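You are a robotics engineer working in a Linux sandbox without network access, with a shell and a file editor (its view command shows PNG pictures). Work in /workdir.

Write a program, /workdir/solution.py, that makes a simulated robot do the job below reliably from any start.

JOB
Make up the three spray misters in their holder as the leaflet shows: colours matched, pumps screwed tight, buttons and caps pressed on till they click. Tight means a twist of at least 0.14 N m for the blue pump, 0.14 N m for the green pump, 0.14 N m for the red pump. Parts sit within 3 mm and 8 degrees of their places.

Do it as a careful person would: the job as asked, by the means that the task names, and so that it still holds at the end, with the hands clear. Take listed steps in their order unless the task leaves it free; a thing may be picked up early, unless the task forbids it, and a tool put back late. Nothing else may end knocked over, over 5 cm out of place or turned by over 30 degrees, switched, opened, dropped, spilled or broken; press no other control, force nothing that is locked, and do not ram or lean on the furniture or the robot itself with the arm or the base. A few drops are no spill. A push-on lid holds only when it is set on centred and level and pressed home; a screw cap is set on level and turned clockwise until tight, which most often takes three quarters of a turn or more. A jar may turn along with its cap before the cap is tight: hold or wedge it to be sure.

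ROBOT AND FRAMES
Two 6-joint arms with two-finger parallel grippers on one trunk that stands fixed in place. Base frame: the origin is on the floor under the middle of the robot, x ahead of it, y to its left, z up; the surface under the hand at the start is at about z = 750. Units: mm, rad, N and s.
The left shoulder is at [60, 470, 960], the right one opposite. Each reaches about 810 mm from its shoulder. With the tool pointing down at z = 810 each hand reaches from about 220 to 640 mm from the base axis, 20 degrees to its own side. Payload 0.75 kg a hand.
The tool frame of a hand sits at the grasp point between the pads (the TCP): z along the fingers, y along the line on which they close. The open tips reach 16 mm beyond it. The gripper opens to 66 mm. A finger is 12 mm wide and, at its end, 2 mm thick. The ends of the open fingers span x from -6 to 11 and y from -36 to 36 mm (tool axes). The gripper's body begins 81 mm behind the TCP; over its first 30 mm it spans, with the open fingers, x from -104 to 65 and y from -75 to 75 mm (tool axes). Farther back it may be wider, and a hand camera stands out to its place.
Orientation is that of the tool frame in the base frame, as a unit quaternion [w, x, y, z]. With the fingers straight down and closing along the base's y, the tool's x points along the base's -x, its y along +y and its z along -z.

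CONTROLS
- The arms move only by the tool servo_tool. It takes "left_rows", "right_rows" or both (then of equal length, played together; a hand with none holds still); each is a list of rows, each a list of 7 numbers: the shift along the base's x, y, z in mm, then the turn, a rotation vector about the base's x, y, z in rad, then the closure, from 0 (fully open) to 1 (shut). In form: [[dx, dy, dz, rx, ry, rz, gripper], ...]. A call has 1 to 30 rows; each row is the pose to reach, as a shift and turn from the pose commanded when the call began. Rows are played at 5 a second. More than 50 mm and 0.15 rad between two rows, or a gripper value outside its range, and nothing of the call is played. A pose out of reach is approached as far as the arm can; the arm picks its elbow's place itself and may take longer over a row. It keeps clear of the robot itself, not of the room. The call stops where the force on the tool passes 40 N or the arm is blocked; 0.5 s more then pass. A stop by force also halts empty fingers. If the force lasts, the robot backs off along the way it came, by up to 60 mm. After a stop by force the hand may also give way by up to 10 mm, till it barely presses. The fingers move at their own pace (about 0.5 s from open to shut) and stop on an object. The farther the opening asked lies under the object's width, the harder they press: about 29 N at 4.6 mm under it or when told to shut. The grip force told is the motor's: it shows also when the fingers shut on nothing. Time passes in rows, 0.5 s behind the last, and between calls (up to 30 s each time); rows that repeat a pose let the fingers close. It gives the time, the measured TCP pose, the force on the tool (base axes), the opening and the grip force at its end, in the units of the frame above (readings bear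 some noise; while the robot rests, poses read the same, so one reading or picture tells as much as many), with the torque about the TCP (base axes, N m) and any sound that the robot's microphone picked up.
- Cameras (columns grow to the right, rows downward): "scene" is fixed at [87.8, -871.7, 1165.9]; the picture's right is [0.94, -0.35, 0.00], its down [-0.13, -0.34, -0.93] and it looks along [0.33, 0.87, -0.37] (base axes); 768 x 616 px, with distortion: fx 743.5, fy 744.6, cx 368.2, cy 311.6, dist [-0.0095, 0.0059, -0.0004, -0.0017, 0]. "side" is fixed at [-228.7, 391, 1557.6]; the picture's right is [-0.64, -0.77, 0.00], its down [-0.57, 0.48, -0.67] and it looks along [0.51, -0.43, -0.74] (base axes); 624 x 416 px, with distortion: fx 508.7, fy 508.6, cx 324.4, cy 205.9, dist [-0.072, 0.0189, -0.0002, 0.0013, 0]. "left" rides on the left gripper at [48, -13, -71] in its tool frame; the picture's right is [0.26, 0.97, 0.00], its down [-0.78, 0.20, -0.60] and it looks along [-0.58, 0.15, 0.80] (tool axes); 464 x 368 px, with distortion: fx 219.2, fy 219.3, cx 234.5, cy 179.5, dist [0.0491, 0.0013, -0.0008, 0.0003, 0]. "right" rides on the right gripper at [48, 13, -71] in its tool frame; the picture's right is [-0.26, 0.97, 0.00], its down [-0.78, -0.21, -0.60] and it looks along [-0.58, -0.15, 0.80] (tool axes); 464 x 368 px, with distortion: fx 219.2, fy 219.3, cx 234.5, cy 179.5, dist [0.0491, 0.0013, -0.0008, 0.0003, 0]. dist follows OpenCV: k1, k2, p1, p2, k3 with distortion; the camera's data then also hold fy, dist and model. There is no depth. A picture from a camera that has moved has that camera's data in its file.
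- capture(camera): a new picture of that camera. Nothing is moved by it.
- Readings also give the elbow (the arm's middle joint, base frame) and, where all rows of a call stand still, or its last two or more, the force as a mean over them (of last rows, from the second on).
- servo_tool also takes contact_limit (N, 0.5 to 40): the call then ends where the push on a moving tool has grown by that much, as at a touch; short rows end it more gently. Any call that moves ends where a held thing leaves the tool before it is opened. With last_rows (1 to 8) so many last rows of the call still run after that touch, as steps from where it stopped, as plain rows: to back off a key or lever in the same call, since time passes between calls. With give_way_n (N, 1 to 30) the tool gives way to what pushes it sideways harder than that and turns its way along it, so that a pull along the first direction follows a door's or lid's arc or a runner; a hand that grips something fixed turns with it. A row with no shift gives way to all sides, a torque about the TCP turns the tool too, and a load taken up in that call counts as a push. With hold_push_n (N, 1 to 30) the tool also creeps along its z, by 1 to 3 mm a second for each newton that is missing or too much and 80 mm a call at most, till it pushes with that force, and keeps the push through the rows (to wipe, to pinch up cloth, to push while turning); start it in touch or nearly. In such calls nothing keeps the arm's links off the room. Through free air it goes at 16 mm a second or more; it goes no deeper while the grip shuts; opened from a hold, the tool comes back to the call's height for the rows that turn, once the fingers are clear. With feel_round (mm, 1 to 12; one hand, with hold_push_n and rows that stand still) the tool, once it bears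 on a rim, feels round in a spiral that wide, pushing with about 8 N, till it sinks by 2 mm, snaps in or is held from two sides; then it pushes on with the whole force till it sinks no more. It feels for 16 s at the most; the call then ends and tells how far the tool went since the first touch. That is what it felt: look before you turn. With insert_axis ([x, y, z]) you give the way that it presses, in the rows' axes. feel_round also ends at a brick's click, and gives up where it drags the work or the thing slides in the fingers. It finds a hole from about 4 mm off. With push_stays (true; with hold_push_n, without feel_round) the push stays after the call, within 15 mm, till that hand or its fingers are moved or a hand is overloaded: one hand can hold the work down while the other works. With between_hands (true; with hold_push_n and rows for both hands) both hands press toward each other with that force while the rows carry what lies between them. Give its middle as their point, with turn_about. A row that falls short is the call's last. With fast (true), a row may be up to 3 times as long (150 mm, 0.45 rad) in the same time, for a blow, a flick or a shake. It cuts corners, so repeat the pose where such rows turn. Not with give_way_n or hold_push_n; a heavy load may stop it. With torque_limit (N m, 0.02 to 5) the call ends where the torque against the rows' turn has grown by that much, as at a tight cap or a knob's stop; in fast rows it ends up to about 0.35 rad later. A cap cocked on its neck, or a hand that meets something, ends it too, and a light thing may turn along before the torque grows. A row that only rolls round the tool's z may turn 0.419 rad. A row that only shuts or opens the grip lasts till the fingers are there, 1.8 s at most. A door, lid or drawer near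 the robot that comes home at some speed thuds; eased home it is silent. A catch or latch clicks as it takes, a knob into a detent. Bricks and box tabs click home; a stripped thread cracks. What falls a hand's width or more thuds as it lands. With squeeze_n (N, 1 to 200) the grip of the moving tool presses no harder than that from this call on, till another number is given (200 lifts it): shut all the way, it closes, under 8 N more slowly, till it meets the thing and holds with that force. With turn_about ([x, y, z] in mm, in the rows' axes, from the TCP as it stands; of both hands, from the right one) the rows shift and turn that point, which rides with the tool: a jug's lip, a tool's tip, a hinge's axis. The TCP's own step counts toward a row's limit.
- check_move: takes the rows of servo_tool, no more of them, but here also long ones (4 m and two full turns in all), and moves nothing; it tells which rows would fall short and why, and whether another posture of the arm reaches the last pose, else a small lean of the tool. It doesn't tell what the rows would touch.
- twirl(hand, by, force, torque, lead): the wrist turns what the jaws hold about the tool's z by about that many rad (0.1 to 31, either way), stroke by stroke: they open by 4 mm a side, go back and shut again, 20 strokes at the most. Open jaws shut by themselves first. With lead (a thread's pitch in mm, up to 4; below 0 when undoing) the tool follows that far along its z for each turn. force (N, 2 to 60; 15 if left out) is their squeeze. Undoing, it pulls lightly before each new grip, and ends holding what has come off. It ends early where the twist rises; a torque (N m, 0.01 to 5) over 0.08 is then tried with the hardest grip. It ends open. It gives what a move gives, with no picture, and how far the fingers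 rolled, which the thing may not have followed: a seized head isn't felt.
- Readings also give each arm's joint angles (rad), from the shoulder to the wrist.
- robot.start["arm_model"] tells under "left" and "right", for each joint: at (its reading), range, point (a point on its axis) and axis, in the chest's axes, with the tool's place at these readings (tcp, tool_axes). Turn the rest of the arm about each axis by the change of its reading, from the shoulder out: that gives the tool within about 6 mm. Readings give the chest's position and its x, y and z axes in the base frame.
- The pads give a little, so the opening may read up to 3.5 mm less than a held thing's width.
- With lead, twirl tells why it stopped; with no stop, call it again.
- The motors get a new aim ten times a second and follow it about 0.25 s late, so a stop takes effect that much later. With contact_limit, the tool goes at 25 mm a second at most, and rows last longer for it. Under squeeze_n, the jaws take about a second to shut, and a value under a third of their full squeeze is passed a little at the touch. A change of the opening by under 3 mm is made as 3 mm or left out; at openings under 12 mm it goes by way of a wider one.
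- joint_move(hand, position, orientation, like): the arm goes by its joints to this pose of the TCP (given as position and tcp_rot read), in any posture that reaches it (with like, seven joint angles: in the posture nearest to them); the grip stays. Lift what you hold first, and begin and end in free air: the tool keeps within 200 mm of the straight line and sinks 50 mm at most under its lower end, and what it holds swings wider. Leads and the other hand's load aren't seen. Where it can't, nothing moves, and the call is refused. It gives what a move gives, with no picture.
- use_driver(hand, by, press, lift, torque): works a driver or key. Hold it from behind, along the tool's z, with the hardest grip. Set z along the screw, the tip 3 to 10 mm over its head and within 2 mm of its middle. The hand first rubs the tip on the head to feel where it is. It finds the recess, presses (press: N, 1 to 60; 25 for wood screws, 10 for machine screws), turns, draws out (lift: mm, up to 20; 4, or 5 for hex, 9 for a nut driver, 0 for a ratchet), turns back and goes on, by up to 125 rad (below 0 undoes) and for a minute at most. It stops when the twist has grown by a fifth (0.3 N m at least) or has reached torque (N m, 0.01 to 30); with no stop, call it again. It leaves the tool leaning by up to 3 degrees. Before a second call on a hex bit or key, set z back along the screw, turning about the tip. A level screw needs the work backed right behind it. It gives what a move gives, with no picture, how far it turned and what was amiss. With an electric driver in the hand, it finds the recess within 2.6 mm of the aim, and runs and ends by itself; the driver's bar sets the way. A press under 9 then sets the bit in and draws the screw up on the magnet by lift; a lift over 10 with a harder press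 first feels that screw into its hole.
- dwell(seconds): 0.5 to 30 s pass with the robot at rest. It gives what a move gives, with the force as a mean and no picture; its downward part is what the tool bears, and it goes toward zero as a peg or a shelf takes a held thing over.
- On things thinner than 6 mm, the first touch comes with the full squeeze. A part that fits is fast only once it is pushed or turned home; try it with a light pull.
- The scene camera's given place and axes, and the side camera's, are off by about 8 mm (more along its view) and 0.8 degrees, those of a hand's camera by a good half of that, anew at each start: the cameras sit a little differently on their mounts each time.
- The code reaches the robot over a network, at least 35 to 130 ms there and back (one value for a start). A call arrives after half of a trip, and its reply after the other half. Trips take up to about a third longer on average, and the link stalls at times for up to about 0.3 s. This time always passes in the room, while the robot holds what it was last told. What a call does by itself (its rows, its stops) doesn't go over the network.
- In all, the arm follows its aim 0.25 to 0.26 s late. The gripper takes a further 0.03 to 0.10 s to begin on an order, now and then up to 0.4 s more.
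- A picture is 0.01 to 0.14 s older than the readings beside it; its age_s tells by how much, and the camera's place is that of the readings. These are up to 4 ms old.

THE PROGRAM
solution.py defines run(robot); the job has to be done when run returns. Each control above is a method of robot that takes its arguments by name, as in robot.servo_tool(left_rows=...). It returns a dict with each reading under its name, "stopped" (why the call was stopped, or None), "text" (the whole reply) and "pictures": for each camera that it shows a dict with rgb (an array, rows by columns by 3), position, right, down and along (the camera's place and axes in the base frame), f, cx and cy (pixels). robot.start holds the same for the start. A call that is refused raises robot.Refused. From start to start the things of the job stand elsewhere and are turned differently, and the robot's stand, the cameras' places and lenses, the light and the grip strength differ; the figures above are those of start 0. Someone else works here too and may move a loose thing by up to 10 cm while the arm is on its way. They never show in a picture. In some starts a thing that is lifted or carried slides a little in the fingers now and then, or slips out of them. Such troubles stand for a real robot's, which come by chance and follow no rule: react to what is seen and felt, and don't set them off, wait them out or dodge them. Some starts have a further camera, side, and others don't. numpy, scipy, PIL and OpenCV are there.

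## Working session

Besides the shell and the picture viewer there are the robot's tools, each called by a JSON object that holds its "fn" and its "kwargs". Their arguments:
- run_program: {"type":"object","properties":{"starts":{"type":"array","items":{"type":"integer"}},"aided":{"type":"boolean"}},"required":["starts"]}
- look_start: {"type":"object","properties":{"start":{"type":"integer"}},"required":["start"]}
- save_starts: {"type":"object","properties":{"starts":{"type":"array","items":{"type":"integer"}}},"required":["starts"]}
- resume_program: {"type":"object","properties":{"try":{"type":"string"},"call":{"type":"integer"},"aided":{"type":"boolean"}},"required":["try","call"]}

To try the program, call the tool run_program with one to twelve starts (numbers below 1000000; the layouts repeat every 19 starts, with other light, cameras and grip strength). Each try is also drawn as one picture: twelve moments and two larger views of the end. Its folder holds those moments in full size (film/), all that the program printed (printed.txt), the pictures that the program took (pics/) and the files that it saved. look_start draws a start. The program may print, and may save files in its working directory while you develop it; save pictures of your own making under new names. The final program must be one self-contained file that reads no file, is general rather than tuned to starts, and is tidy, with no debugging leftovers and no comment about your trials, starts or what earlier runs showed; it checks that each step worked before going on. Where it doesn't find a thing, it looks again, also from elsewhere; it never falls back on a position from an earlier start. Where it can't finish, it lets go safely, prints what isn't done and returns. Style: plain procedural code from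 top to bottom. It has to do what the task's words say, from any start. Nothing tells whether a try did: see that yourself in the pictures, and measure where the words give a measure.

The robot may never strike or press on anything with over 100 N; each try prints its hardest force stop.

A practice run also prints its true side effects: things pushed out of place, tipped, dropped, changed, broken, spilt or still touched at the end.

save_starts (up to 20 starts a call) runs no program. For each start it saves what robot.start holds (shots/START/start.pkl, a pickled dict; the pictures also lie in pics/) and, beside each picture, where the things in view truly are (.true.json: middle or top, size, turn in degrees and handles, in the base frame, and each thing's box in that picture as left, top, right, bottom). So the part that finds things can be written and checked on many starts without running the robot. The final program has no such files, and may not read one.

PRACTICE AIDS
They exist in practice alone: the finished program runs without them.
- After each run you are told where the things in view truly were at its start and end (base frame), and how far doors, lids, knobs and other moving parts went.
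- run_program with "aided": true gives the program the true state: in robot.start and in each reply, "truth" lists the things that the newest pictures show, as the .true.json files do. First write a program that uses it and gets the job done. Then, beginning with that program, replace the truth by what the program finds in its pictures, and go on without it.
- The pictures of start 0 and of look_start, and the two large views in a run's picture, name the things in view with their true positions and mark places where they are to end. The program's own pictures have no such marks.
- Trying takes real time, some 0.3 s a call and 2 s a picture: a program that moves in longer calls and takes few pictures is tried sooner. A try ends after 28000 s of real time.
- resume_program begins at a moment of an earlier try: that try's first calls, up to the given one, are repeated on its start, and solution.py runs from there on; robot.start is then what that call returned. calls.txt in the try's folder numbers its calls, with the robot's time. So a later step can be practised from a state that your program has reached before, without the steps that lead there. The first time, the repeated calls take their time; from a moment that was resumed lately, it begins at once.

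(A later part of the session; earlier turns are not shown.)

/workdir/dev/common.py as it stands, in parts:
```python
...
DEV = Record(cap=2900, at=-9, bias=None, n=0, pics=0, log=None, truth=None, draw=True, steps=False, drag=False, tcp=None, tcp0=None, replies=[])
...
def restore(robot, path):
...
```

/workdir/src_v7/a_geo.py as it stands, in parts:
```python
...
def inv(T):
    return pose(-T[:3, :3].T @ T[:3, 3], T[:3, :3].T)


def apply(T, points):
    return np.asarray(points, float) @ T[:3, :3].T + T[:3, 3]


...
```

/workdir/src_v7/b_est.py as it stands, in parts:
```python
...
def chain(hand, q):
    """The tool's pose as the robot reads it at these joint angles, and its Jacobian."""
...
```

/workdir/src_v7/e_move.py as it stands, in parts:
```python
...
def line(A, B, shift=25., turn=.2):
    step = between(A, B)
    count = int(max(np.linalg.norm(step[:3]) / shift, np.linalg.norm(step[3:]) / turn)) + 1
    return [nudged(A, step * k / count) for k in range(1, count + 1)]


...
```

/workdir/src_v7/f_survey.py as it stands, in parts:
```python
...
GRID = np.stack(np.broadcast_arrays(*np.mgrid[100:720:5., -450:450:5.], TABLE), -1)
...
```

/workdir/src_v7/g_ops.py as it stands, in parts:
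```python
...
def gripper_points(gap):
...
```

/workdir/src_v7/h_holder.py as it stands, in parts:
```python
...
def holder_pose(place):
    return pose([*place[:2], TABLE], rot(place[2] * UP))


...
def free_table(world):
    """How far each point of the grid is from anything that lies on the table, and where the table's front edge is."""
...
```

{"fn": "run_program", "kwargs": {"starts": [84,79,89,88,77,91,92,93,94,85,86,90], "aided": true}}

```text
start 84: the simulator could not run this start; take another

start 79: the simulator could not run this start; take another

start 89: the program ran to its end; ended at 2664 s after 1745 calls; force stops 0; side effects: none; picture: runs/037_start89/film.png
truly, at the start (base frame, mm): bottle holder middle [474.0, 96.0, 767.0], turned -105.0 degrees; blue bottle middle [533.0, 335.0, 814.0], turned -82.0 degrees; blue neck ring middle [434.0, 412.0, 758.0], turned -90.0 degrees; dip tube middle [525.0, -174.0, 818.0], turned -88.0 degrees; green bottle middle [534.0, 487.0, 814.0], turned -96.0 degrees; green neck ring middle [433.0, 342.0, 758.0], turned -90.0 degrees; dip tube middle [527.0, -234.0, 818.0], turned -88.0 degrees; red bottle middle [534.0, 411.0, 814.0], turned -87.0 degrees; red neck ring middle [434.0, 482.0, 758.0], turned -90.0 degrees; dip tube middle [529.0, -294.0, 818.0], turned -88.0 degrees; blue pump middle [469.0, -166.0, 772.0], turned -88.0 degrees; spray button middle [421.0, -168.0, 761.0], turned -88.0 degrees; dust cap middle [378.0, -191.0, 769.0], turned -88.0 degrees; green pump middle [474.0, -306.0, 772.0], turned -88.0 degrees; spray button middle [423.0, -228.0, 761.0], turned -88.0 degrees; dust cap middle [380.0, -251.0, 769.0], turned -88.0 degrees
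truly, at the end (base frame, mm): bottle holder middle [463.0, 90.0, 767.0], turned -97.0 degrees; blue bottle middle [479.0, 188.0, 822.0], turned -97.0 degrees; blue neck ring middle [478.0, 188.0, 860.0], turned -133.0 degrees; dip tube middle [479.0, 188.0, 827.0], turned -69.0 degrees; green bottle middle [467.0, 89.0, 822.0], turned 83.0 degrees; green neck ring middle [467.0, 89.0, 860.0], turned -128.0 degrees; dip tube middle [467.0, 89.0, 827.0], turned -39.0 degrees; red bottle middle [456.0, -9.0, 822.0], turned -97.0 degrees; red neck ring middle [455.0, -8.0, 860.0], turned -147.0 degrees; dip tube middle [456.0, -8.0, 827.0], turned -41.0 degrees; blue pump middle [479.0, 188.0, 886.0], turned -23.0 degrees; spray button middle [479.0, 188.0, 905.0], turned -63.0 degrees; dust cap middle [479.0, 188.0, 902.0], turned -57.0 degrees; green pump middle [467.0, 89.0, 886.0], turned -31.0 degrees; spray button middle [467.0, 89.0, 905.0], turned -61.0 degrees; dust cap middle [467.0, 89.0, 902.0], turned -79.0 degrees
The three misters are made up.
calls 1745 real 4895

start 88: the simulator could not run this start; take another

start 77: the program ran to its end; ended at 2088 s after 1409 calls; force stops 0; side effects: none; picture: runs/037_start77/film.png
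truly, at the start (base frame, mm): bottle holder middle [434.0, 24.0, 767.0], turned 102.0 degrees; blue bottle middle [463.0, 282.0, 814.0], turned -77.0 degrees; blue neck ring middle [357.0, 349.0, 758.0], turned -85.0 degrees; dip tube middle [490.0, -261.0, 818.0], turned -92.0 degrees; green bottle middle [449.0, 434.0, 814.0], turned -91.0 degrees; green neck ring middle [363.0, 279.0, 758.0], turned -85.0 degrees; dip tube middle [488.0, -320.0, 818.0], turned -92.0 degrees; red bottle middle [456.0, 358.0, 814.0], turned -82.0 degrees; red neck ring middle [350.0, 418.0, 758.0], turned -85.0 degrees; dip tube middle [486.0, -380.0, 818.0], turned -92.0 degrees; blue pump middle [435.0, -249.0, 772.0], turned -92.0 degrees; spray button middle [387.0, -247.0, 761.0], turned -92.0 degrees; dust cap middle [343.0, -267.0, 769.0], turned -92.0 degrees; green pump middle [430.0, -388.0, 772.0], turned -92.0 degrees; spray button middle [385.0, -307.0, 761.0], turned -92.0 degrees; dust cap middle [340.0, -327.0, 769.0], turned -92.0 degrees
truly, at the end (base frame, mm): bottle holder middle [413.0, 25.0, 767.0], turned 106.0 degrees; blue bottle middle [434.0, -72.0, 822.0], turned -75.0 degrees; blue neck ring middle [434.0, -72.0, 860.0], turned -169.0 degrees; dip tube middle [381.0, 119.0, 827.0], turned -67.0 degrees; green bottle middle [408.0, 23.0, 822.0], turned 106.0 degrees; green neck ring middle [407.0, 23.0, 860.0], turned -142.0 degrees; dip tube middle [408.0, 22.0, 827.0], turned -80.0 degrees; red bottle middle [381.0, 119.0, 822.0], turned -74.0 degrees; red neck ring middle [381.0, 118.0, 860.0], turned -162.0 degrees; dip tube middle [434.0, -72.0, 827.0], turned -90.0 degrees; blue pump middle [434.0, -72.0, 886.0], turned -73.0 degrees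; spray button middle [434.0, -72.0, 905.0], turned -103.0 degrees; dust cap middle [381.0, 119.0, 902.0], turned -88.0 degrees; green pump middle [408.0, 23.0, 886.0], turned -62.0 degrees; spray button middle [381.0, 119.0, 905.0], turned -53.0 degrees; dust cap middle [408.0, 23.0, 902.0], turned -77.0 degrees
The three misters are made up.
calls 1409 real 4298

start 91: the program ran to its end; ended at 2255 s after 1482 calls; force stops 0; side effects: none; picture: runs/037_start91/film.png
truly, at the start (base frame, mm): bottle holder middle [407.0, 94.0, 767.0], turned 131.0 degrees; blue bottle middle [464.0, 316.0, 814.0], turned -80.0 degrees; blue neck ring middle [361.0, 388.0, 758.0], turned -88.0 degrees; dip tube middle [486.0, -174.0, 818.0], turned -89.0 degrees; green bottle middle [458.0, 468.0, 814.0], turned -94.0 degrees; green neck ring middle [364.0, 318.0, 758.0], turned -88.0 degrees; dip tube middle [488.0, -234.0, 818.0], turned -89.0 degrees; red bottle middle [461.0, 392.0, 814.0], turned -85.0 degrees; red neck ring middle [358.0, 458.0, 758.0], turned -88.0 degrees; dip tube middle [489.0, -294.0, 818.0], turned -89.0 degrees; blue pump middle [431.0, -166.0, 772.0], turned -89.0 degrees; spray button middle [383.0, -166.0, 761.0], turned -89.0 degrees; dust cap middle [340.0, -189.0, 769.0], turned -89.0 degrees; green pump middle [434.0, -306.0, 772.0], turned -89.0 degrees; spray button middle [384.0, -226.0, 761.0], turned -89.0 degrees; dust cap middle [341.0, -249.0, 769.0], turned -89.0 degrees
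truly, at the end (base frame, mm): bottle holder middle [382.0, 95.0, 767.0], turned 123.0 degrees; blue bottle middle [432.0, 10.0, 822.0], turned -57.0 degrees; blue neck ring middle [431.0, 10.0, 860.0], turned -141.0 degrees; dip tube middle [322.0, 174.0, 827.0], turned -66.0 degrees; green bottle middle [377.0, 92.0, 822.0], turned 123.0 degrees; green neck ring middle [376.0, 92.0, 860.0], turned -129.0 degrees; dip tube middle [376.0, 92.0, 827.0], turned -51.0 degrees; red bottle middle [322.0, 175.0, 822.0], turned -57.0 degrees; red neck ring middle [322.0, 174.0, 860.0], turned -141.0 degrees; dip tube middle [431.0, 10.0, 827.0], turned -66.0 degrees; blue pump middle [432.0, 10.0, 886.0], turned -31.0 degrees; spray button middle [377.0, 92.0, 905.0], turned -68.0 degrees; dust cap middle [322.0, 175.0, 902.0], turned -87.0 degrees; green pump middle [377.0, 92.0, 886.0], turned -38.0 degrees; spray button middle [322.0, 175.0, 905.0], turned -70.0 degrees; dust cap middle [432.0, 10.0, 902.0], turned -73.0 degrees
green cap: it is not where it was
holder: it found no way there; nothing moved
The three misters are made up.
calls 1482 real 4404

start 92: the program ran to its end; ended at 2150 s after 1475 calls; force stops 0; side effects: none; picture: runs/037_start92/film.png
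truly, at the start (base frame, mm): bottle holder middle [345.0, -39.0, 767.0], turned -142.0 degrees; blue bottle middle [399.0, 179.0, 814.0], turned -84.0 degrees; blue neck ring middle [302.0, 259.0, 758.0], turned -92.0 degrees; dip tube middle [424.0, -331.0, 818.0], turned -82.0 degrees; green bottle middle [405.0, 331.0, 814.0], turned -98.0 degrees; green neck ring middle [299.0, 189.0, 758.0], turned -92.0 degrees; dip tube middle [432.0, -390.0, 818.0], turned -82.0 degrees; red bottle middle [402.0, 255.0, 814.0], turned -89.0 degrees; red neck ring middle [305.0, 329.0, 758.0], turned -92.0 degrees; dip tube middle [440.0, -450.0, 818.0], turned -82.0 degrees; blue pump middle [368.0, -328.0, 772.0], turned -82.0 degrees; spray button middle [321.0, -334.0, 761.0], turned -82.0 degrees; dust cap middle [280.0, -362.0, 769.0], turned -82.0 degrees; green pump middle [387.0, -467.0, 772.0], turned -82.0 degrees; spray button middle [329.0, -394.0, 761.0], turned -82.0 degrees; dust cap middle [288.0, -421.0, 769.0], turned -82.0 degrees
truly, at the end (base frame, mm): bottle holder middle [324.0, -50.0, 767.0], turned -139.0 degrees; blue bottle middle [403.0, 12.0, 822.0], turned -140.0 degrees; blue neck ring middle [402.0, 12.0, 860.0], turned -129.0 degrees; dip tube middle [402.0, 12.0, 827.0], turned -91.0 degrees; green bottle middle [327.0, -54.0, 822.0], turned -139.0 degrees; green neck ring middle [327.0, -53.0, 860.0], turned -146.0 degrees; dip tube middle [327.0, -53.0, 827.0], turned -73.0 degrees; red bottle middle [253.0, -119.0, 822.0], turned -139.0 degrees; red neck ring middle [253.0, -119.0, 860.0], turned -166.0 degrees; dip tube middle [253.0, -119.0, 827.0], turned -56.0 degrees; blue pump middle [403.0, 12.0, 886.0], turned -55.0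 degrees; spray button middle [403.0, 12.0, 905.0], turned -127.0 degrees; dust cap middle [327.0, -54.0, 902.0], turned -68.0 degrees; green pump middle [327.0, -54.0, 886.0], turned -44.0 degrees; spray button middle [327.0, -54.0, 905.0], turned -63.0 degrees; dust cap middle [403.0, 12.0, 902.0], turned -62.0 degrees
blue button: the arm has fallen short
The three misters are made up.
calls 1475 real 4238

start 93: the program ran to its end; ended at 2207 s after 1520 calls; force stops 0; side effects: none; picture: runs/037_start93/film.png
truly, at the start (base frame, mm): bottle holder middle [379.0, 28.0, 767.0], turned -100.0 degrees; blue bottle middle [404.0, 297.0, 814.0], turned -86.0 degrees; blue neck ring middle [310.0, 379.0, 758.0], turned -94.0 degrees; dip tube middle [437.0, -256.0, 818.0], turned -93.0 degrees; green bottle middle [415.0, 448.0, 814.0], turned -100.0 degrees; green neck ring middle [305.0, 309.0, 758.0], turned -94.0 degrees; dip tube middle [434.0, -316.0, 818.0], turned -93.0 degrees; red bottle middle [409.0, 372.0, 814.0], turned -91.0 degrees; red neck ring middle [314.0, 449.0, 758.0], turned -94.0 degrees; dip tube middle [430.0, -376.0, 818.0], turned -93.0 degrees; blue pump middle [383.0, -243.0, 772.0], turned -93.0 degrees; spray button middle [335.0, -240.0, 761.0], turned -93.0 degrees; dust cap middle [290.0, -260.0, 769.0], turned -93.0 degrees; green pump middle [375.0, -383.0, 772.0], turned -93.0 degrees; spray button middle [332.0, -300.0, 761.0], turned -93.0 degrees; dust cap middle [286.0, -320.0, 769.0], turned -93.0 degrees
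truly, at the end (base frame, mm): bottle holder middle [393.0, 23.0, 767.0], turned -89.0 degrees; blue bottle middle [396.0, 122.0, 822.0], turned -89.0 degrees; blue neck ring middle [394.0, 121.0, 860.0], turned -160.0 degrees; dip tube middle [395.0, 122.0, 827.0], turned -97.0 degrees; green bottle middle [397.0, 22.0, 822.0], turned 91.0 degrees; green neck ring middle [397.0, 21.0, 860.0], turned -156.0 degrees; dip tube middle [397.0, 22.0, 827.0], turned -71.0 degrees; red bottle middle [399.0, -77.0, 822.0], turned -89.0 degrees; red neck ring middle [399.0, -76.0, 860.0], turned 162.0 degrees; dip tube middle [399.0, -76.0, 827.0], turned -88.0 degrees; blue pump middle [396.0, 122.0, 886.0], turned -51.0 degrees; spray button middle [399.0, -77.0, 905.0], turned -99.0 degrees; dust cap middle [399.0, -77.0, 902.0], turned -103.0 degrees; green pump middle [397.0, 22.0, 886.0], turned -56.0 degrees; spray button middle [396.0, 122.0, 905.0], turned -82.0 degrees; dust cap middle [396.0, 122.0, 902.0], turned -72.0 degrees
The three misters are made up.
calls 1520 real 4506

start 94: the program ran to its end; ended at 2946 s after 1884 calls; force stops 0; side effects: none; picture: runs/037_start94/film.png
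truly, at the start (base frame, mm): bottle holder middle [360.0, 7.0, 767.0], turned -127.0 degrees; blue bottle middle [416.0, 263.0, 814.0], turned -84.0 degrees; blue neck ring middle [319.0, 341.0, 758.0], turned -92.0 degrees; dip tube middle [438.0, -241.0, 818.0], turned -91.0 degrees; green bottle middle [421.0, 415.0, 814.0], turned -98.0 degrees; green neck ring middle [317.0, 272.0, 758.0], turned -92.0 degrees; dip tube middle [437.0, -301.0, 818.0], turned -91.0 degrees; red bottle middle [419.0, 339.0, 814.0], turned -89.0 degrees; red neck ring middle [321.0, 411.0, 758.0], turned -92.0 degrees; dip tube middle [436.0, -361.0, 818.0], turned -91.0 degrees; blue pump middle [383.0, -230.0, 772.0], turned -91.0 degrees; spray button middle [335.0, -229.0, 761.0], turned -91.0 degrees; dust cap middle [290.0, -250.0, 769.0], turned -91.0 degrees; green pump middle [380.0, -370.0, 772.0], turned -91.0 degrees; spray button middle [334.0, -289.0, 761.0], turned -91.0 degrees; dust cap middle [289.0, -310.0, 769.0], turned -91.0 degrees
truly, at the end (base frame, mm): bottle holder middle [427.0, 11.0, 767.0], turned -89.0 degrees; blue bottle middle [430.0, 111.0, 822.0], turned -89.0 degrees; blue neck ring middle [429.0, 111.0, 860.0], turned 173.0 degrees; dip tube middle [430.0, 111.0, 827.0], turned -97.0 degrees; green bottle middle [432.0, 12.0, 822.0], turned 91.0 degrees; green neck ring middle [432.0, 11.0, 860.0], turned -152.0 degrees; dip tube middle [431.0, 11.0, 827.0], turned -87.0 degrees; red bottle middle [434.0, -88.0, 822.0], turned -89.0 degrees; red neck ring middle [433.0, -88.0, 860.0], turned 166.0 degrees; dip tube middle [433.0, -88.0, 827.0], turned -100.0 degrees; blue pump middle [430.0, 111.0, 886.0], turned -50.0 degrees;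 spray button middle [430.0, 111.0, 905.0], turned -28.0 degrees; dust cap middle [430.0, 111.0, 902.0], turned -104.0 degrees; green pump middle [432.0, 12.0, 886.0], turned -79.0 degrees; spray button middle [432.0, 12.0, 905.0], turned -118.0 degrees; dust cap middle [432.0, 12.0, 902.0], turned -102.0 degrees
blue pump: it is not where it was
Not done: the holder is not back where it stood.
The three misters are made up.
calls 1884 real 5136

start 85: the program ran to its end; ended at 1928 s after 1318 calls; force stops 0; side effects: none; picture: runs/037_start85/film.png
truly, at the start (base frame, mm): bottle holder middle [343.0, -5.0, 767.0], turned -131.0 degrees; blue bottle middle [420.0, 267.0, 814.0], turned -80.0 degrees; blue neck ring middle [317.0, 339.0, 758.0], turned -88.0 degrees; dip tube middle [426.0, -231.0, 818.0], turned -87.0 degrees; green bottle middle [414.0, 419.0, 814.0], turned -94.0 degrees; green neck ring middle [320.0, 269.0, 758.0], turned -88.0 degrees; dip tube middle [429.0, -291.0, 818.0], turned -87.0 degrees; red bottle middle [417.0, 343.0, 814.0], turned -85.0 degrees; red neck ring middle [314.0, 409.0, 758.0], turned -88.0 degrees; dip tube middle [432.0, -351.0, 818.0], turned -87.0 degrees; blue pump middle [370.0, -224.0, 772.0], turned -87.0 degrees; spray button middle [322.0, -227.0, 761.0], turned -87.0 degrees; dust cap middle [280.0, -251.0, 769.0], turned -87.0 degrees; green pump middle [378.0, -364.0, 772.0], turned -87.0 degrees; spray button middle [326.0, -287.0, 761.0], turned -87.0 degrees; dust cap middle [283.0, -311.0, 769.0], turned -87.0 degrees
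truly, at the end (base frame, mm): bottle holder middle [343.0, -5.0, 767.0], turned -131.0 degrees; blue bottle middle [412.0, 68.0, 822.0], turned -131.0 degrees; blue neck ring middle [413.0, 68.0, 860.0], turned -106.0 degrees; dip tube middle [412.0, 68.0, 827.0], turned -83.0 degrees; green bottle middle [346.0, -8.0, 822.0], turned -132.0 degrees; green neck ring middle [347.0, -8.0, 860.0], turned -97.0 degrees; dip tube middle [347.0, -7.0, 827.0], turned -5.0 degrees; red bottle middle [281.0, -84.0, 822.0], turned -133.0 degrees; red neck ring middle [281.0, -84.0, 860.0], turned -140.0 degrees; dip tube middle [281.0, -84.0, 827.0], turned -64.0 degrees; blue pump middle [412.0, 68.0, 886.0], turned -48.0 degrees; spray button middle [412.0, 68.0, 905.0], turned -73.0 degrees; dust cap middle [281.0, -84.0, 902.0], turned -79.0 degrees; green pump middle [346.0, -8.0, 886.0], turned -45.0 degrees; spray button middle [346.0, -8.0, 905.0], turned -64.0 degrees; dust cap middle [412.0, 68.0, 902.0], turned -72.0 degrees
The three misters are made up.
calls 1318 real 4168

start 86: the program ran to its end; ended at 1894 s after 1287 calls; force stops 0; side effects: none; picture: runs/037_start86/film.png
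truly, at the start (base frame, mm): bottle holder middle [295.0, -125.0, 767.0], turned -81.0 degrees; blue bottle middle [355.0, 109.0, 814.0], turned -82.0 degrees; blue neck ring middle [255.0, 185.0, 758.0], turned -90.0 degrees; dip tube middle [397.0, -429.0, 818.0], turned -91.0 degrees; green bottle middle [355.0, 261.0, 814.0], turned -96.0 degrees; green neck ring middle [255.0, 115.0, 758.0], turned -90.0 degrees; dip tube middle [396.0, -489.0, 818.0], turned -91.0 degrees; red bottle middle [355.0, 185.0, 814.0], turned -87.0 degrees; red neck ring middle [255.0, 255.0, 758.0], turned -90.0 degrees; dip tube middle [396.0, -549.0, 818.0], turned -91.0 degrees; blue pump middle [342.0, -418.0, 772.0], turned -91.0 degrees; spray button middle [294.0, -418.0, 761.0], turned -91.0 degrees; dust cap middle [250.0, -439.0, 769.0], turned -91.0 degrees; green pump middle [341.0, -558.0, 772.0], turned -91.0 degrees; spray button middle [293.0, -478.0, 761.0], turned -91.0 degrees; dust cap middle [249.0, -499.0, 769.0], turned -91.0 degrees
truly, at the end (base frame, mm): bottle holder middle [295.0, -125.0, 767.0], turned -81.0 degrees; blue bottle middle [285.0, -24.0, 822.0], turned -81.0 degrees; blue neck ring middle [286.0, -25.0, 860.0], turned -109.0 degrees; dip tube middle [286.0, -25.0, 827.0], turned -36.0 degrees; green bottle middle [300.0, -124.0, 822.0], turned -83.0 degrees; green neck ring middle [300.0, -124.0, 860.0], turned -90.0 degrees; dip tube middle [300.0, -124.0, 827.0], turned -36.0 degrees; red bottle middle [315.0, -223.0, 822.0], turned -83.0 degrees; red neck ring middle [315.0, -223.0, 860.0], turned -126.0 degrees; dip tube middle [314.0, -223.0, 827.0], turned -31.0 degrees; blue pump middle [285.0, -24.0, 886.0], turned -22.0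 degrees; spray button middle [315.0, -223.0, 905.0], turned -54.0 degrees; dust cap middle [315.0, -223.0, 902.0], turned -69.0 degrees; green pump middle [300.0, -124.0, 886.0], turned -31.0 degrees; spray button middle [300.0, -124.0, 905.0], turned -36.0 degrees; dust cap middle [285.0, -24.0, 902.0], turned -12.0 degrees
green ring: it is not where it was
The three misters are made up.
calls 1287 real 3780

start 90: the simulator could not run this start; take another
```

```bash
cd /workdir; ls -d runs/037*; for s in 84 79 88 90; do echo $s; ls runs/037_start$s 2>/dev/null | head -5; tail -3 runs/037_start$s/log.txt 2>/dev/null | cut -c1-200; done; free -m; dmesg 2>/dev/null | tail -5; cat /sys/fs/cgroup/memory.events /sys/fs/cgroup/memory.max /sys/fs/cgroup/memory.peak 2>/dev/null; df -h /workdir /tmp | cat
```

```text
runs/037_start77
runs/037_start79
runs/037_start84
runs/037_start85
runs/037_start86
runs/037_start88
runs/037_start89
runs/037_start90
runs/037_start91
runs/037_start92
runs/037_start93
runs/037_start94
84
ck_survey.pkl
log.txt
o0024.jpg
o0028.jpg
o0047.jpg
[42]    haul 62.6 [-19.4  59.7   3.3  -0.1  -0.1   0.4] [  8.7 -11.9   0.5] [-1.1  2.7  0.8]
[47] look l [443.7 103.7 962.7] hol:1.00 tub:0.73 
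[47] HOLDER [482.8  76.4 -16.9] 1.0 ([477.0, 75.0, 767.0], -18.0, 0, [750.0, 784.0])
79
ck_survey.pkl
log.txt
o0025.jpg
o0029.jpg
o0049.jpg
[44]    haul 69.6 [-29.8 -62.9   3.3   0.3  -0.2  -0.1] [ 7.8 10.4 -2. ] [ 2.4 -6.6 -1.1]
[49] look r [ 430.5 -172.1  960.2] hol:1.00 cap:0.72 but:1.00 tub:0.75 pumB:0.96 but:0.94 
[49] HOLDER [ 460.6 -147.4   38.6] 1.0 ([456.0, -139.0, 767.0], 40.0, 0, [750.0, 784.0])
88
ck_survey.pkl
log.txt
pics
printed.txt
solution.py
[11] FOUND hol[453,-9]6/0 pumR[477,-335]8/0 pumG[468,-406]8/0 pumB[486,-264]7/0 but[437,-258]3/0 but[429,-319]3/0 but[422,-379]4/0 cap[390,-274]3/0 cap[375,-396]4/0 cap[382,-335]4/0 tub[541,-280]1/0 t
[22] FOUND hol[457,-9]12/0 pumR[480,-336]8/0 pumG[471,-407]8/0 pumB[489,-265]9/0 but[441,-259]5/0 but[432,-319]3/0 but[425,-380]4/0 cap[393,-275]3/0 cap[378,-396]4/0 cap[385,-336]4/0 tub[544,-281]1/0 
[22] CHECKPOINT survey
90
ck_survey.pkl
log.txt
pics
printed.txt
solution.py
[11] FOUND hol[412,-100]8/0 pumR[435,-459]6/0 pumB[426,-387]7/0 pumG[444,-531]3/0 tub[482,-389]3/0 tub[491,-451]2/0 but[377,-393]2/0 cap[343,-482]2/0 cap[335,-421]2/0 cap[350,-543]2/0 but[384,-455]1/0
[22] FOUND hol[413,-101]12/0 pumR[435,-459]6/0 pumB[426,-388]7/0 pumG[444,-531]3/0 tub[482,-390]3/0 tub[490,-452]2/0 but[377,-394]2/0 cap[342,-482]2/0 cap[334,-421]2/0 cap[349,-543]2/0 but[384,-455]1/
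[22] CHECKPOINT survey
               total        used        free      shared  buff/cache   available
Mem:            3984         396        2911          13         938        3588
Swap:              0           0           0
Filesystem      Size  Used Avail Use% Mounted on
/dev/vda        252G   11G   71G  13% /
/dev/vda        252G   11G   71G  13% /
```

```bash
cd /workdir; for s in 94 91; do echo == $s; grep "DRAG\|HOLDER\|SETBACK\|STOPPED\|TEXT\|CHECKPOINT ret" runs/037_start$s/log.txt | cut -c1-200; done; grep "SETBACK\|STOPPED\|TEXT" runs/037_start92/log.txt | cut -c1-400
```

```text
== 94
[22] DRAG left [-100.     5.  -116.3  -56. ] 297 [358.5]
[47] HOLDER [ 347.7   29.7 -116.3] 1.0 ([342.0, 31.0, 767.0], -116.0, 0, [750.0, 784.0])
[47] DRAG right [100.    5.   83.7  66. ] 152 [206.7]
[77] HOLDER [ 374.4   20.7 -105.9] 1.0 ([369.0, 21.0, 767.0], -106.0, 0, [750.0, 784.0])
[77] DRAG right [100.    5.   83.7  66. ] 206 [253.9]
[105] HOLDER [400.4  16.7 -96.3] 1.0 ([395.0, 17.0, 767.0], -96.0, 0, [750.0, 784.0])
[105] DRAG left [-100.     5.   -83.7  -56. ] 361 [404.1]
[132] HOLDER [366.1  10.3 -83.5] 1.0 ([360.0, 10.0, 767.0], -83.0, 0, [750.0, 784.0])
[132] DRAG right [100.    5.  116.3  66. ] 200 [232.3]
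[160] HOLDER [393.8   3.1 -74.5] 1.0 ([388.0, 4.0, 767.0], -74.0, 0, [750.0, 784.0])
[160] DRAG left [-100.     5.  -100.   -57.7] 356 [382.5]
[189] HOLDER [361.8  -8.2 -61.7] 0.9968152866242038 ([356.0, -7.0, 767.0], -61.0, 0, [750.0, 784.0])
[189] DRAG left [-100.     5.   -83.7  -56. ] 69 [92.2]
[217] HOLDER [337.1 -25.8 -50.5] 0.9937106918238994 ([331.0, -25.0, 767.0], -50.0, 0, [750.0, 784.0])
[742] SETBACK blue pump it is not where it was
[882] STOPPED servo_tool stopped in row 13 (left hand): the torque grew by the amount asked; the commanded pose is now the measured one | t: 1334.8 stopped in row 13 (left hand): the torque grew by th
[988] STOPPED servo_tool stopped in row 13 (right hand): the torque grew by the amount asked; the commanded pose is now the measured one | t: 1519.3 stopped in row 13 (right hand): the torque grew by 
[1111] STOPPED servo_tool stopped in row 12 (right hand): the torque grew by the amount asked; the commanded pose is now the measured one | t: 1719.4 stopped in row 12 (right hand): the torque grew by
[1456] CHECKPOINT return
[1456] DRAG right [-50. -68. -50.  -8.] 245 [297.8]
[1482] HOLDER [371.1  -1.2 -61.5] 0.9322033898305084 ([365.0, 0.0, 767.0], -62.0, 0, [750.0, 784.0])
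[1482] DRAG left [-140.   -68.  -159.5  -11.9] 174 [214.3]
[1510] HOLDER [388.7   9.9 -70.1] 0.8547008547008547 ([382.0, 11.0, 767.0], -70.0, 0, [750.0, 784.0])
[1510] DRAG left [-140.   -68.  -159.5  -11.9] 153 [192.]
[1537] HOLDER [407.7  17.7 -78.2] 0.7911392405063291 ([402.0, 18.0, 767.0], -79.0, 0, [750.0, 784.0])
[1537] DRAG left [-173.    32.  -144.6   39.8] 161 [201.5]
[1563] HOLDER [410.3   2.4 -80.2] 0.8323699421965318 ([404.0, 2.0, 767.0], -81.0, 0, [750.0, 784.0])
[1563] DRAG right [173.   32.  144.6  24.2] 155 [195.3]
[1592] HOLDER [405.7  15.1 -80. ] 0.8206521739130435 ([400.0, 15.0, 767.0], -80.0, 0, [750.0, 784.0])
[1592] DRAG right [173.   32.  144.6  24.2] 151 [189.5]
[1622] HOLDER [400.4  26.9 -80.1] 0.85 ([395.0, 26.0, 767.0], -80.0, 0, [750.0, 784.0])
[1622] DRAG left [-173.    32.  -116.9   51.5] 152 [188.4]
[1648] HOLDER [404.5 -12.3 -85.2] 0.8855421686746988 ([399.0, -13.0, 767.0], -86.0, 0, [750.0, 784.0])
[1648] DRAG left [-140.   -68.  -147.8  -39.6] 138 [171.4]
[1674] HOLDER [411.7 -11.9 -88.1] 0.8497109826589595 ([406.0, -13.0, 767.0], -88.0, 0, [750.0, 784.0])
[1674] DRAG left [-140.   -68.  -147.8  -39.6] 138 [173.2]
[1699] HOLDER [418.1 -11.6 -90.7] 0.8457142857142858 ([412.0, -13.0, 767.0], -91.0, 0, [750.0, 784.0])
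[1699] DRAG left [-140.   -68.  -147.8  -39.6] 135 [175.2]
[1722] HOLDER [426.4 -11.7 -94.2] 0.8341463414634146 ([421.0, -13.0, 767.0], -95.0, 0, [750.0, 784.0])
[1722] DRAG right [140. -68. 140. -38.] 123 [177.9]
[1745] HOLDER [434.2 -12.4 -91.2] 0.8 ([429.0, -14.0, 767.0], -91.0, 0, [750.0, 784.0])
[1745] DRAG right [140.  -68.  147.8 -39.6] 123 [205.2]
[1767] HOLDER [441.9 -12.8 -88. ] 0.8372093023255814 ([437.0, -14.0, 767.0], -88.0, 0, [750.0, 784.0])
[1767] DRAG right [173.   32.  116.9  12.5] 184 [232.5]
[1796] HOLDER [438.9  30.7 -85.7] 0.8857142857142857 ([435.0, 29.0, 767.0], -85.0, 0, [750.0, 784.0])
[1796] DRAG left [-173.   32. -143.   32.] 168 [240.2]
[1822] HOLDER [439.    9.9 -86.9] 0.8698224852071006 ([434.0, 8.0, 767.0], -87.0, 0, [750.0, 784.0])
[1822] DRAG right [173.   32.  144.6  24.2] 164 [227.3]
[1850] HOLDER [432.9  29.9 -87.9] 0.9101796407185628 ([428.0, 28.0, 767.0], -88.0, 0, [750.0, 784.0])
[1850] DRAG left [-173.   32. -143.   32.] 172 [219.9]
[1874] HOLDER [431.8  13.6 -89. ] 0.9080459770114943 ([427.0, 11.0, 767.0], -89.0, 0, [750.0, 784.0])
== 91
[22] DRAG left [ 0.   5.  32.3 61. ] 436 [530.3]
[50] HOLDER [367.8  81.1 134.1] 1.0 ([361.0, 77.0, 767.0], 134.0, 0, [750.0, 784.0])
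[50] DRAG left [-100.     5.   -82.7   35. ] 357 [445.4]
[78] HOLDER [358.8  75.3 130. ] 1.0 ([353.0, 70.0, 767.0], 130.0, 0, [750.0, 784.0])
[78] DRAG left [100.    5.   91.4 -27. ] 333 [422.4]
[103] HOLDER [370.8  82.5 124.8] 1.0 ([365.0, 77.0, 767.0], 124.0, 0, [750.0, 784.0])
[103] DRAG left [ 0.   5.   0.  67.7] 364 [452.3]
[132] HOLDER [318.1  47.4 126.6] 0.9658385093167702 ([311.0, 42.0, 767.0], 126.0, 0, [750.0, 784.0])
[746] STOPPED servo_tool stopped in row 13 (left hand): the torque grew by the amount asked; the commanded pose is now the measured one | t: 1107.5 stopped in row 13 (left hand): the torque grew by th
[877] STOPPED servo_tool stopped in row 13 (left hand): the torque grew by the amount asked; the commanded pose is now the measured one | t: 1325.4 stopped in row 13 (left hand): the torque grew by th
[1037] STOPPED servo_tool stopped in row 12 (right hand): the torque grew by the amount asked; the commanded pose is now the measured one | t: 1576.2 stopped in row 12 (right hand): the torque grew by
[1236] SETBACK green cap it is not where it was
[1351] CHECKPOINT return
[1351] DRAG right [ 0. 68.  0.  8.] 165 [179.6]
[1367] TEXT servo_tool t: 2041.1 right hand out of reach, approached as far as the arm can: row 1 (row 1: the arm would meet the robot's body; short by 8.0 mm and 0.0 rad)
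[1368] SETBACK holder it found no way there; nothing moved
[1370] DRAG right [ 0. 68.  0.  8.] 166 [179.7]
[1386] TEXT servo_tool t: 2075.0 right hand out of reach, approached as far as the arm can: row 1 (row 1: the arm would meet the robot's body; short by 10.0 mm and 0.0 rad)
[1387] STOPPED joint_move stopped (right hand): the arm was blocked (arm near the robot's body); the commanded pose is now the measured one | t: 2076.1 stops so far: 1 stopped (right hand): the arm wa
[1393] HOLDER [320.1  47.3 126.7] 0.9130434782608695 ([312.0, 42.0, 767.0], 127.0, 0, [750.0, 784.0])
[1393] DRAG right [-50.   68.  -69.5  11.9] 155 [174.4]
[1421] HOLDER [346.8  65.1 137.2] 0.9446808510638298 ([339.0, 61.0, 767.0], 138.0, 0, [750.0, 784.0])
[1421] DRAG left [50. 68. 50.  8.] 97 [110.8]
[1449] HOLDER [380.5  93.4 125.4] 0.8868778280542986 ([373.0, 90.0, 767.0], 126.0, 0, [750.0, 784.0])
[1449] DRAG left [50.  68.  42.2 39.6] 22 [29.7]
[1474] HOLDER [390.6  99.2 123. ] 0.852017937219731 ([382.0, 95.0, 767.0], 123.0, 0, [750.0, 784.0])
[794] STOPPED servo_tool stopped in row 13 (left hand): the torque grew by the amount asked; the commanded pose is now the measured one | t: 1109.2 stopped in row 13 (left hand): the torque grew by the amount asked; the commanded pose is now the measured one
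[913] STOPPED servo_tool stopped in row 12 (right hand): the torque grew by the amount asked; the commanded pose is now the measured one | t: 1302.8 stopped in row 12 (right hand): the torque grew by the amount asked; the commanded pose is now the measured one
[1039] STOPPED servo_tool stopped in row 13 (right hand): the torque grew by the amount asked; the commanded pose is now the measured one | t: 1506.1 stopped in row 13 (right hand): the torque grew by the amount asked; the commanded pose is now the measured one
[1077] TEXT servo_tool t: 1562.9 right hand out of reach, approached as far as the arm can: row 1 (row 1: the arm is stretched; short by 9.0 mm and 0.017 rad)
[1078] SETBACK blue button the arm has fallen short
```

```bash
cd /workdir; sed -n '/^\[1351\] CHECK/,/^\[1393\] HOLDER/p' runs/037_start91/log.txt | cut -c1-150 | head -48; cat > dev/beam.py <<'E'
import sys,pickle,glob
sys.path.insert(0,'/workdir')
import numpy as np, solution as S
for d in sorted(glob.glob('runs/037_*'))+['runs/035_start70','runs/036_start70']:
    try: w=S.restore(S.Record(start=None,Refused=None),d+'/ck_return.pkl'); n0=S.DEV.n
    except Exception: continue
    mv=pickle.load(open(d+'/moves.pkl','rb')); out=[]
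    for m in mv:
        if m[0]<=n0: continue
        h=[h for h in w.hands if h.name==m[1]][0]
        T=S.chain(h,m[7])[0]; p=S.apply(T,S.gripper_points(0.))
        c=np.maximum(p[:,0]-S.BEAM_FRONT,p[:,2]-S.BEAM_TOP)
        out.append((c.min(),m[0],m[1][0],T[:3,3].round(),S.apply(T,S.WRIST).round(),S.apply(S.inv(T),p[c.argmin()]).round()))
    out.sort(key=lambda o:o[0]); print(d,[ (round(o[0]),)+o[1:] for o in out[:1]])
    if '91' in d: print([ (round(o[0]),)+o[1:] for o in out if o[1] in (1366,1367,1368,1386)])
E
python dev/beam.py
```

```text
[1351] CHECKPOINT return
[1351] ROOM 11
[1351] DRAG right [ 0. 68.  0.  8.] 165 [179.6]
[1353] look r [260.    3.5 849.1] rinG:0.52 botG:0.96 cap:0.82 hol:1.00 
[1354]    step [  3.2   0.5 -63.9] drop 12.0 went 14.1 behind 0.0 F [-0.7 -1.9  0.8]
[1355]    step [  3.1   0.9 -49.8] drop 12.0 went 10.1 behind 0.1 F [-0.2  0.5  1.7]
[1356]    step [ -0.8   1.5 -39.7] drop 11.9 went 11.5 behind 0.0 F [0.2 0.8 1.5]
[1357] look r [261.9   6.4 813.3] hol:0.85 
[1358]    step [ -0.3   1.2 -28.2] drop 8.5 went 8.1 behind 0.0 F [-0.2  1.   1.4]
[1359]    step [ -1.    1.2 -20.2] drop 6.0 went 7.3 behind 0.0 F [1.  1.4 2.6]
[1360]    step [  0.4   0.3 -12.9] drop 3.9 went 2.6 behind 0.7 F [0.3 1.2 2.3]
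[1361]    step [  0.    0.4 -10.3] drop 3.1 went 3.2 behind 0.2 F [ 0.2 -0.3  2.1]
[1362]    step [ 0.1  0.4 -7.1] drop 2.1 went 2.0 behind 0.0 F [1.1 0.2 1.3]
[1363]    step [ 0.2  0.5 -5.2] drop 1.8 went 2.2 behind 0.0 F [0.5 0.1 2.3]
[1364]    step [ 0.3  0.3 -3. ] drop 1.8 went 2.2 behind 0.0 F [-0.3  1.   1.9]
[1365]    step [ 0.6 -0.4 -0.7] drop 0.7 went 0.3 behind 0.3 F [-0.2  0.   2.4]
[1365] HOOKED [317.6  46.4 126.7] to [357.7  76.3 126.7] ([311.0, 42.0, 767.0], 126.0, 0, [750.0, 784.0])
[1365]    haul -0.9 [-0.8 -0.4  0.4  0.1 -0.5 -0.3] [-0.2  0.   2.4] [ 0.1 -0.2 -6.7]
[1366]    haul 7.3 [ 6.1  4.  -1.8 -0.3  0.2  0.2] [-1.4 -4.8  0.9] [ 1.3  1.3 -4.5]
[1367] TEXT servo_tool t: 2041.1 right hand out of reach, approached as far as the arm can: row 1 (row 1: the arm would meet the robot's body; short b
[1368] SETBACK holder it found no way there; nothing moved
[1370] ROOM 11
[1370] DRAG right [ 0. 68.  0.  8.] 166 [179.7]
[1372] look r [263.7   5.6 852.8] rinG:0.53 botG:0.85 cap:0.78 hol:1.00 
[1373]    step [ -0.2   3.1 -67.7] drop 12.0 went 12.9 behind 0.0 F [-0.2 -1.2  2.3]
[1374]    step [  0.8   0.3 -54.7] drop 12.0 went 11.5 behind 0.0 F [0.4 1.3 1.3]
[1375]    step [  0.4   0.7 -43.2] drop 12.0 went 13.0 behind 0.0 F [0.1 0.1 1.9]
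[1376] look r [261.7   6.7 815.5] hol:0.86 
[1377]    step [ -0.4   0.9 -30.4] drop 9.1 went 8.0 behind 0.0 F [0.5 1.4 2.3]
[1378]    step [ -0.1   0.1 -22.4] drop 6.7 went 6.6 behind 0.0 F [0.2 1.  2.8]
[1379]    step [ -0.1   0.1 -15.8] drop 4.8 went 4.4 behind 0.0 F [0.  1.4 1.8]
[1380]    step [ -0.    0.4 -11.4] drop 3.4 went 2.6 behind 0.4 F [0.2 0.2 2.4]
[1381]    step [ 0.1  0.3 -8.8] drop 2.7 went 3.2 behind 0.0 F [0.  0.4 2.4]
[1382]    step [ 0.   0.4 -5.6] drop 1.8 went 2.4 behind 0.0 F [0.  0.8 2.6]
[1383]    step [ 0.   0.4 -3.3] drop 1.8 went 2.5 behind 0.0 F [ 0.5 -0.3  1.8]
[1384]    step [ 0.8  0.3 -0.8] drop 0.8 went 0.3 behind 0.4 F [ 0.5 -0.7  2.6]
[1384] HOOKED [317.6  46.4 126.7] to [357.7  76.3 126.7] ([312.0, 42.0, 767.0], 127.0, 0, [750.0, 784.0])
[1384]    haul -0.6 [-0.1 -0.9  0.5 -0.3 -0.  -0.8] [ 0.5 -0.7  2.6] [-2.2 -0.8 -2.7]
[1385]    haul 3.0 [ 0.9  3.8 -2.1 -0.   0.3  0. ] [-1.8 -4.7  1.6] [ 4.5  1.  -0.2]
[1386] TEXT servo_tool t: 2075.0 right hand out of reach, approached as far as the arm can: row 1 (row 1: the arm would meet the robot's body; short b
[1387] STOPPED joint_move stopped (right hand): the arm was blocked (arm near the robot's body); the commanded pose is now the measured one | t: 2076.
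[1393] look l [332.  105.5 960.1] cap:0.46 cap:0.56 pumG:0.50 hol:0.21 
[1393] HOLDER [320.1  47.3 126.7] 0.9130434782608695 ([312.0, 42.0, 767.0], 127.0, 0, [750.0, 784.0])
runs/037_start77 [(6, 1394, 'l', array([303., 132., 779.]), array([239., 155., 967.]), array([-104.,  -24.,  -88.]))]
runs/037_start85 [(134, 1312, 'r', array([ 256., -114.,  977.]), array([ 266., -130., 1176.]), array([ 8., -3., 16.]))]
runs/037_start86 [(124, 1282, 'r', array([ 273., -152.,  967.]), array([ 284., -165., 1166.]), array([ 8., -3., 16.]))]
runs/037_start89 [(11, 1636, 'l', array([264.,  58., 779.]), array([212.,  72., 972.]), array([-104.,  -24.,  -88.]))]
runs/037_start91 [(4, 1434, 'l', array([261.,  46., 779.]), array([219.,   0., 969.]), array([-104.,  -24.,  -88.]))]
[(7, 1366, 'r', array([256.,  18., 782.]), array([200., -27., 969.]), array([ 24.,  75., -81.])), (10, 1368, 'r', array([256.,  18., 787.]), array([197., -26., 973.]), array([ 24.,  75., -81.]))]
runs/037_start92 [(13, 1377, 'l', array([291.,  37., 778.]), array([244.,  42., 973.]), array([-104.,  -24.,  -88.]))]
runs/037_start93 [(3, 1442, 'l', array([218.,  54., 783.]), array([197.,   3., 975.]), array([-24.,  35., -52.]))]
runs/037_start94 [(5, 1492, 'l', array([234.,  85., 791.]), array([187.,  62., 984.]), array([ 24., -35., -52.]))]
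runs/035_start70 [(7, 1551, 'l', array([269.,  25., 776.]), array([220.,  49., 969.]), array([-104.,  -24.,  -88.]))]
runs/036_start70 [(9, 1562, 'r', array([231., -99., 781.]), array([ 208., -154.,  972.]), array([ 66.,  32., -72.]))]
```

```bash
cd /workdir; cat > dev/maps.py <<'E'
import sys,pickle,glob
sys.path.insert(0,'/workdir')
import numpy as np, cv2, solution as S
ims=[]
for d in sys.argv[1:]:
    w=S.restore(S.Record(start=None,Refused=None),f'runs/{d}/ck_survey.pkl')
    room,edge=S.free_table(w)
    im=np.dstack([np.where(room>0,200,90)]*3).astype('uint8'); im=cv2.resize(im,None,fx=2,fy=2,interpolation=0)
    px=lambda p:np.round((p[...,:2]-S.GRID[0,0,:2])[...,::-1]/2.5).astype(np.int32)
    c=np.array([(-155,-50,0),(155,-50,0),(155,50,0),(-155,50,0)])
    cv2.polylines(im,[px(S.apply(S.holder_pose(w.first_place),c))],True,(0,0,255),1)
    y=int((edge-100)/2.5); cv2.line(im,(0,y),(400,y),(255,0,0),1)
    im=im[::-1,::-1].copy(); cv2.putText(im,f"{d} L{int(d.split('start')[1])%19}",(3,14),0,.45,(0,255,255),1); ims.append(im)
while len(ims)%4: ims.append(0*ims[0])
cv2.imwrite('v/maps.png',np.vstack([np.hstack(ims[i:i+4]) for i in range(0,len(ims),4)]))
E
python dev/maps.py $(ls runs | grep ^037) 030_start75 030_start72 030_start70 030_start66
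```

```text
(no output)
```

View /workdir/v/maps.png

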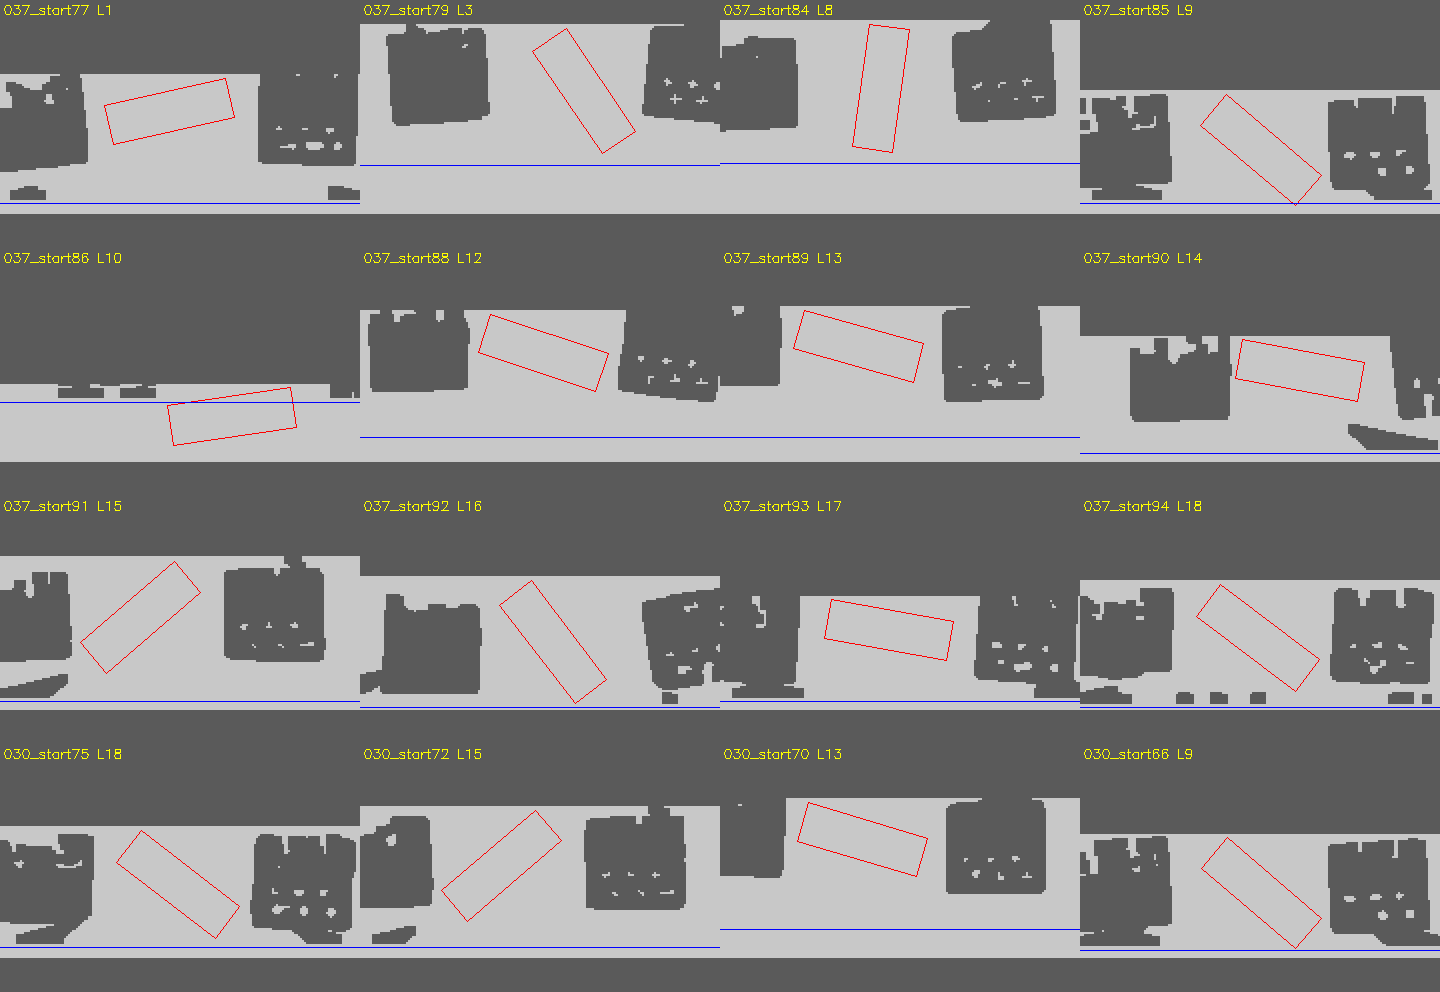

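```bash
cd /workdir; cat > dev/shades.py <<'E'
import sys,pickle,glob
sys.path.insert(0,'/workdir')
import numpy as np, cv2, solution as S
ims=[]
for d in sys.argv[1:]:
    w=S.restore(S.Record(start=None,Refused=None),f'runs/{d}/ck_survey.pkl')
    shades = np.sort(np.nan_to_num(w.shades, nan=-1.), 0)
    count = (shades >= 0).sum(0)
    shade = np.take_along_axis(shades, (len(shades) - 1 - count // 3)[None], 0)[0]
    im=np.dstack([np.clip(shade,0,255)]*3).astype('uint8'); im[count==0]=(0,80,0); im=cv2.resize(im,None,fx=2,fy=2,interpolation=0)
    im=im[::-1,::-1].copy(); cv2.putText(im,f"{d} L{int(d.split('start')[1])%19}",(3,14),0,.45,(0,255,255),1); ims.append(im)
while len(ims)%4: ims.append(0*ims[0])
cv2.imwrite('v/maps.png',np.vstack([np.hstack(ims[i:i+4]) for i in range(0,len(ims),4)]))
E
python dev/shades.py $(ls runs | grep ^037) 030_start75 030_start72 030_start70 030_start66
```

```text
(no output)
```

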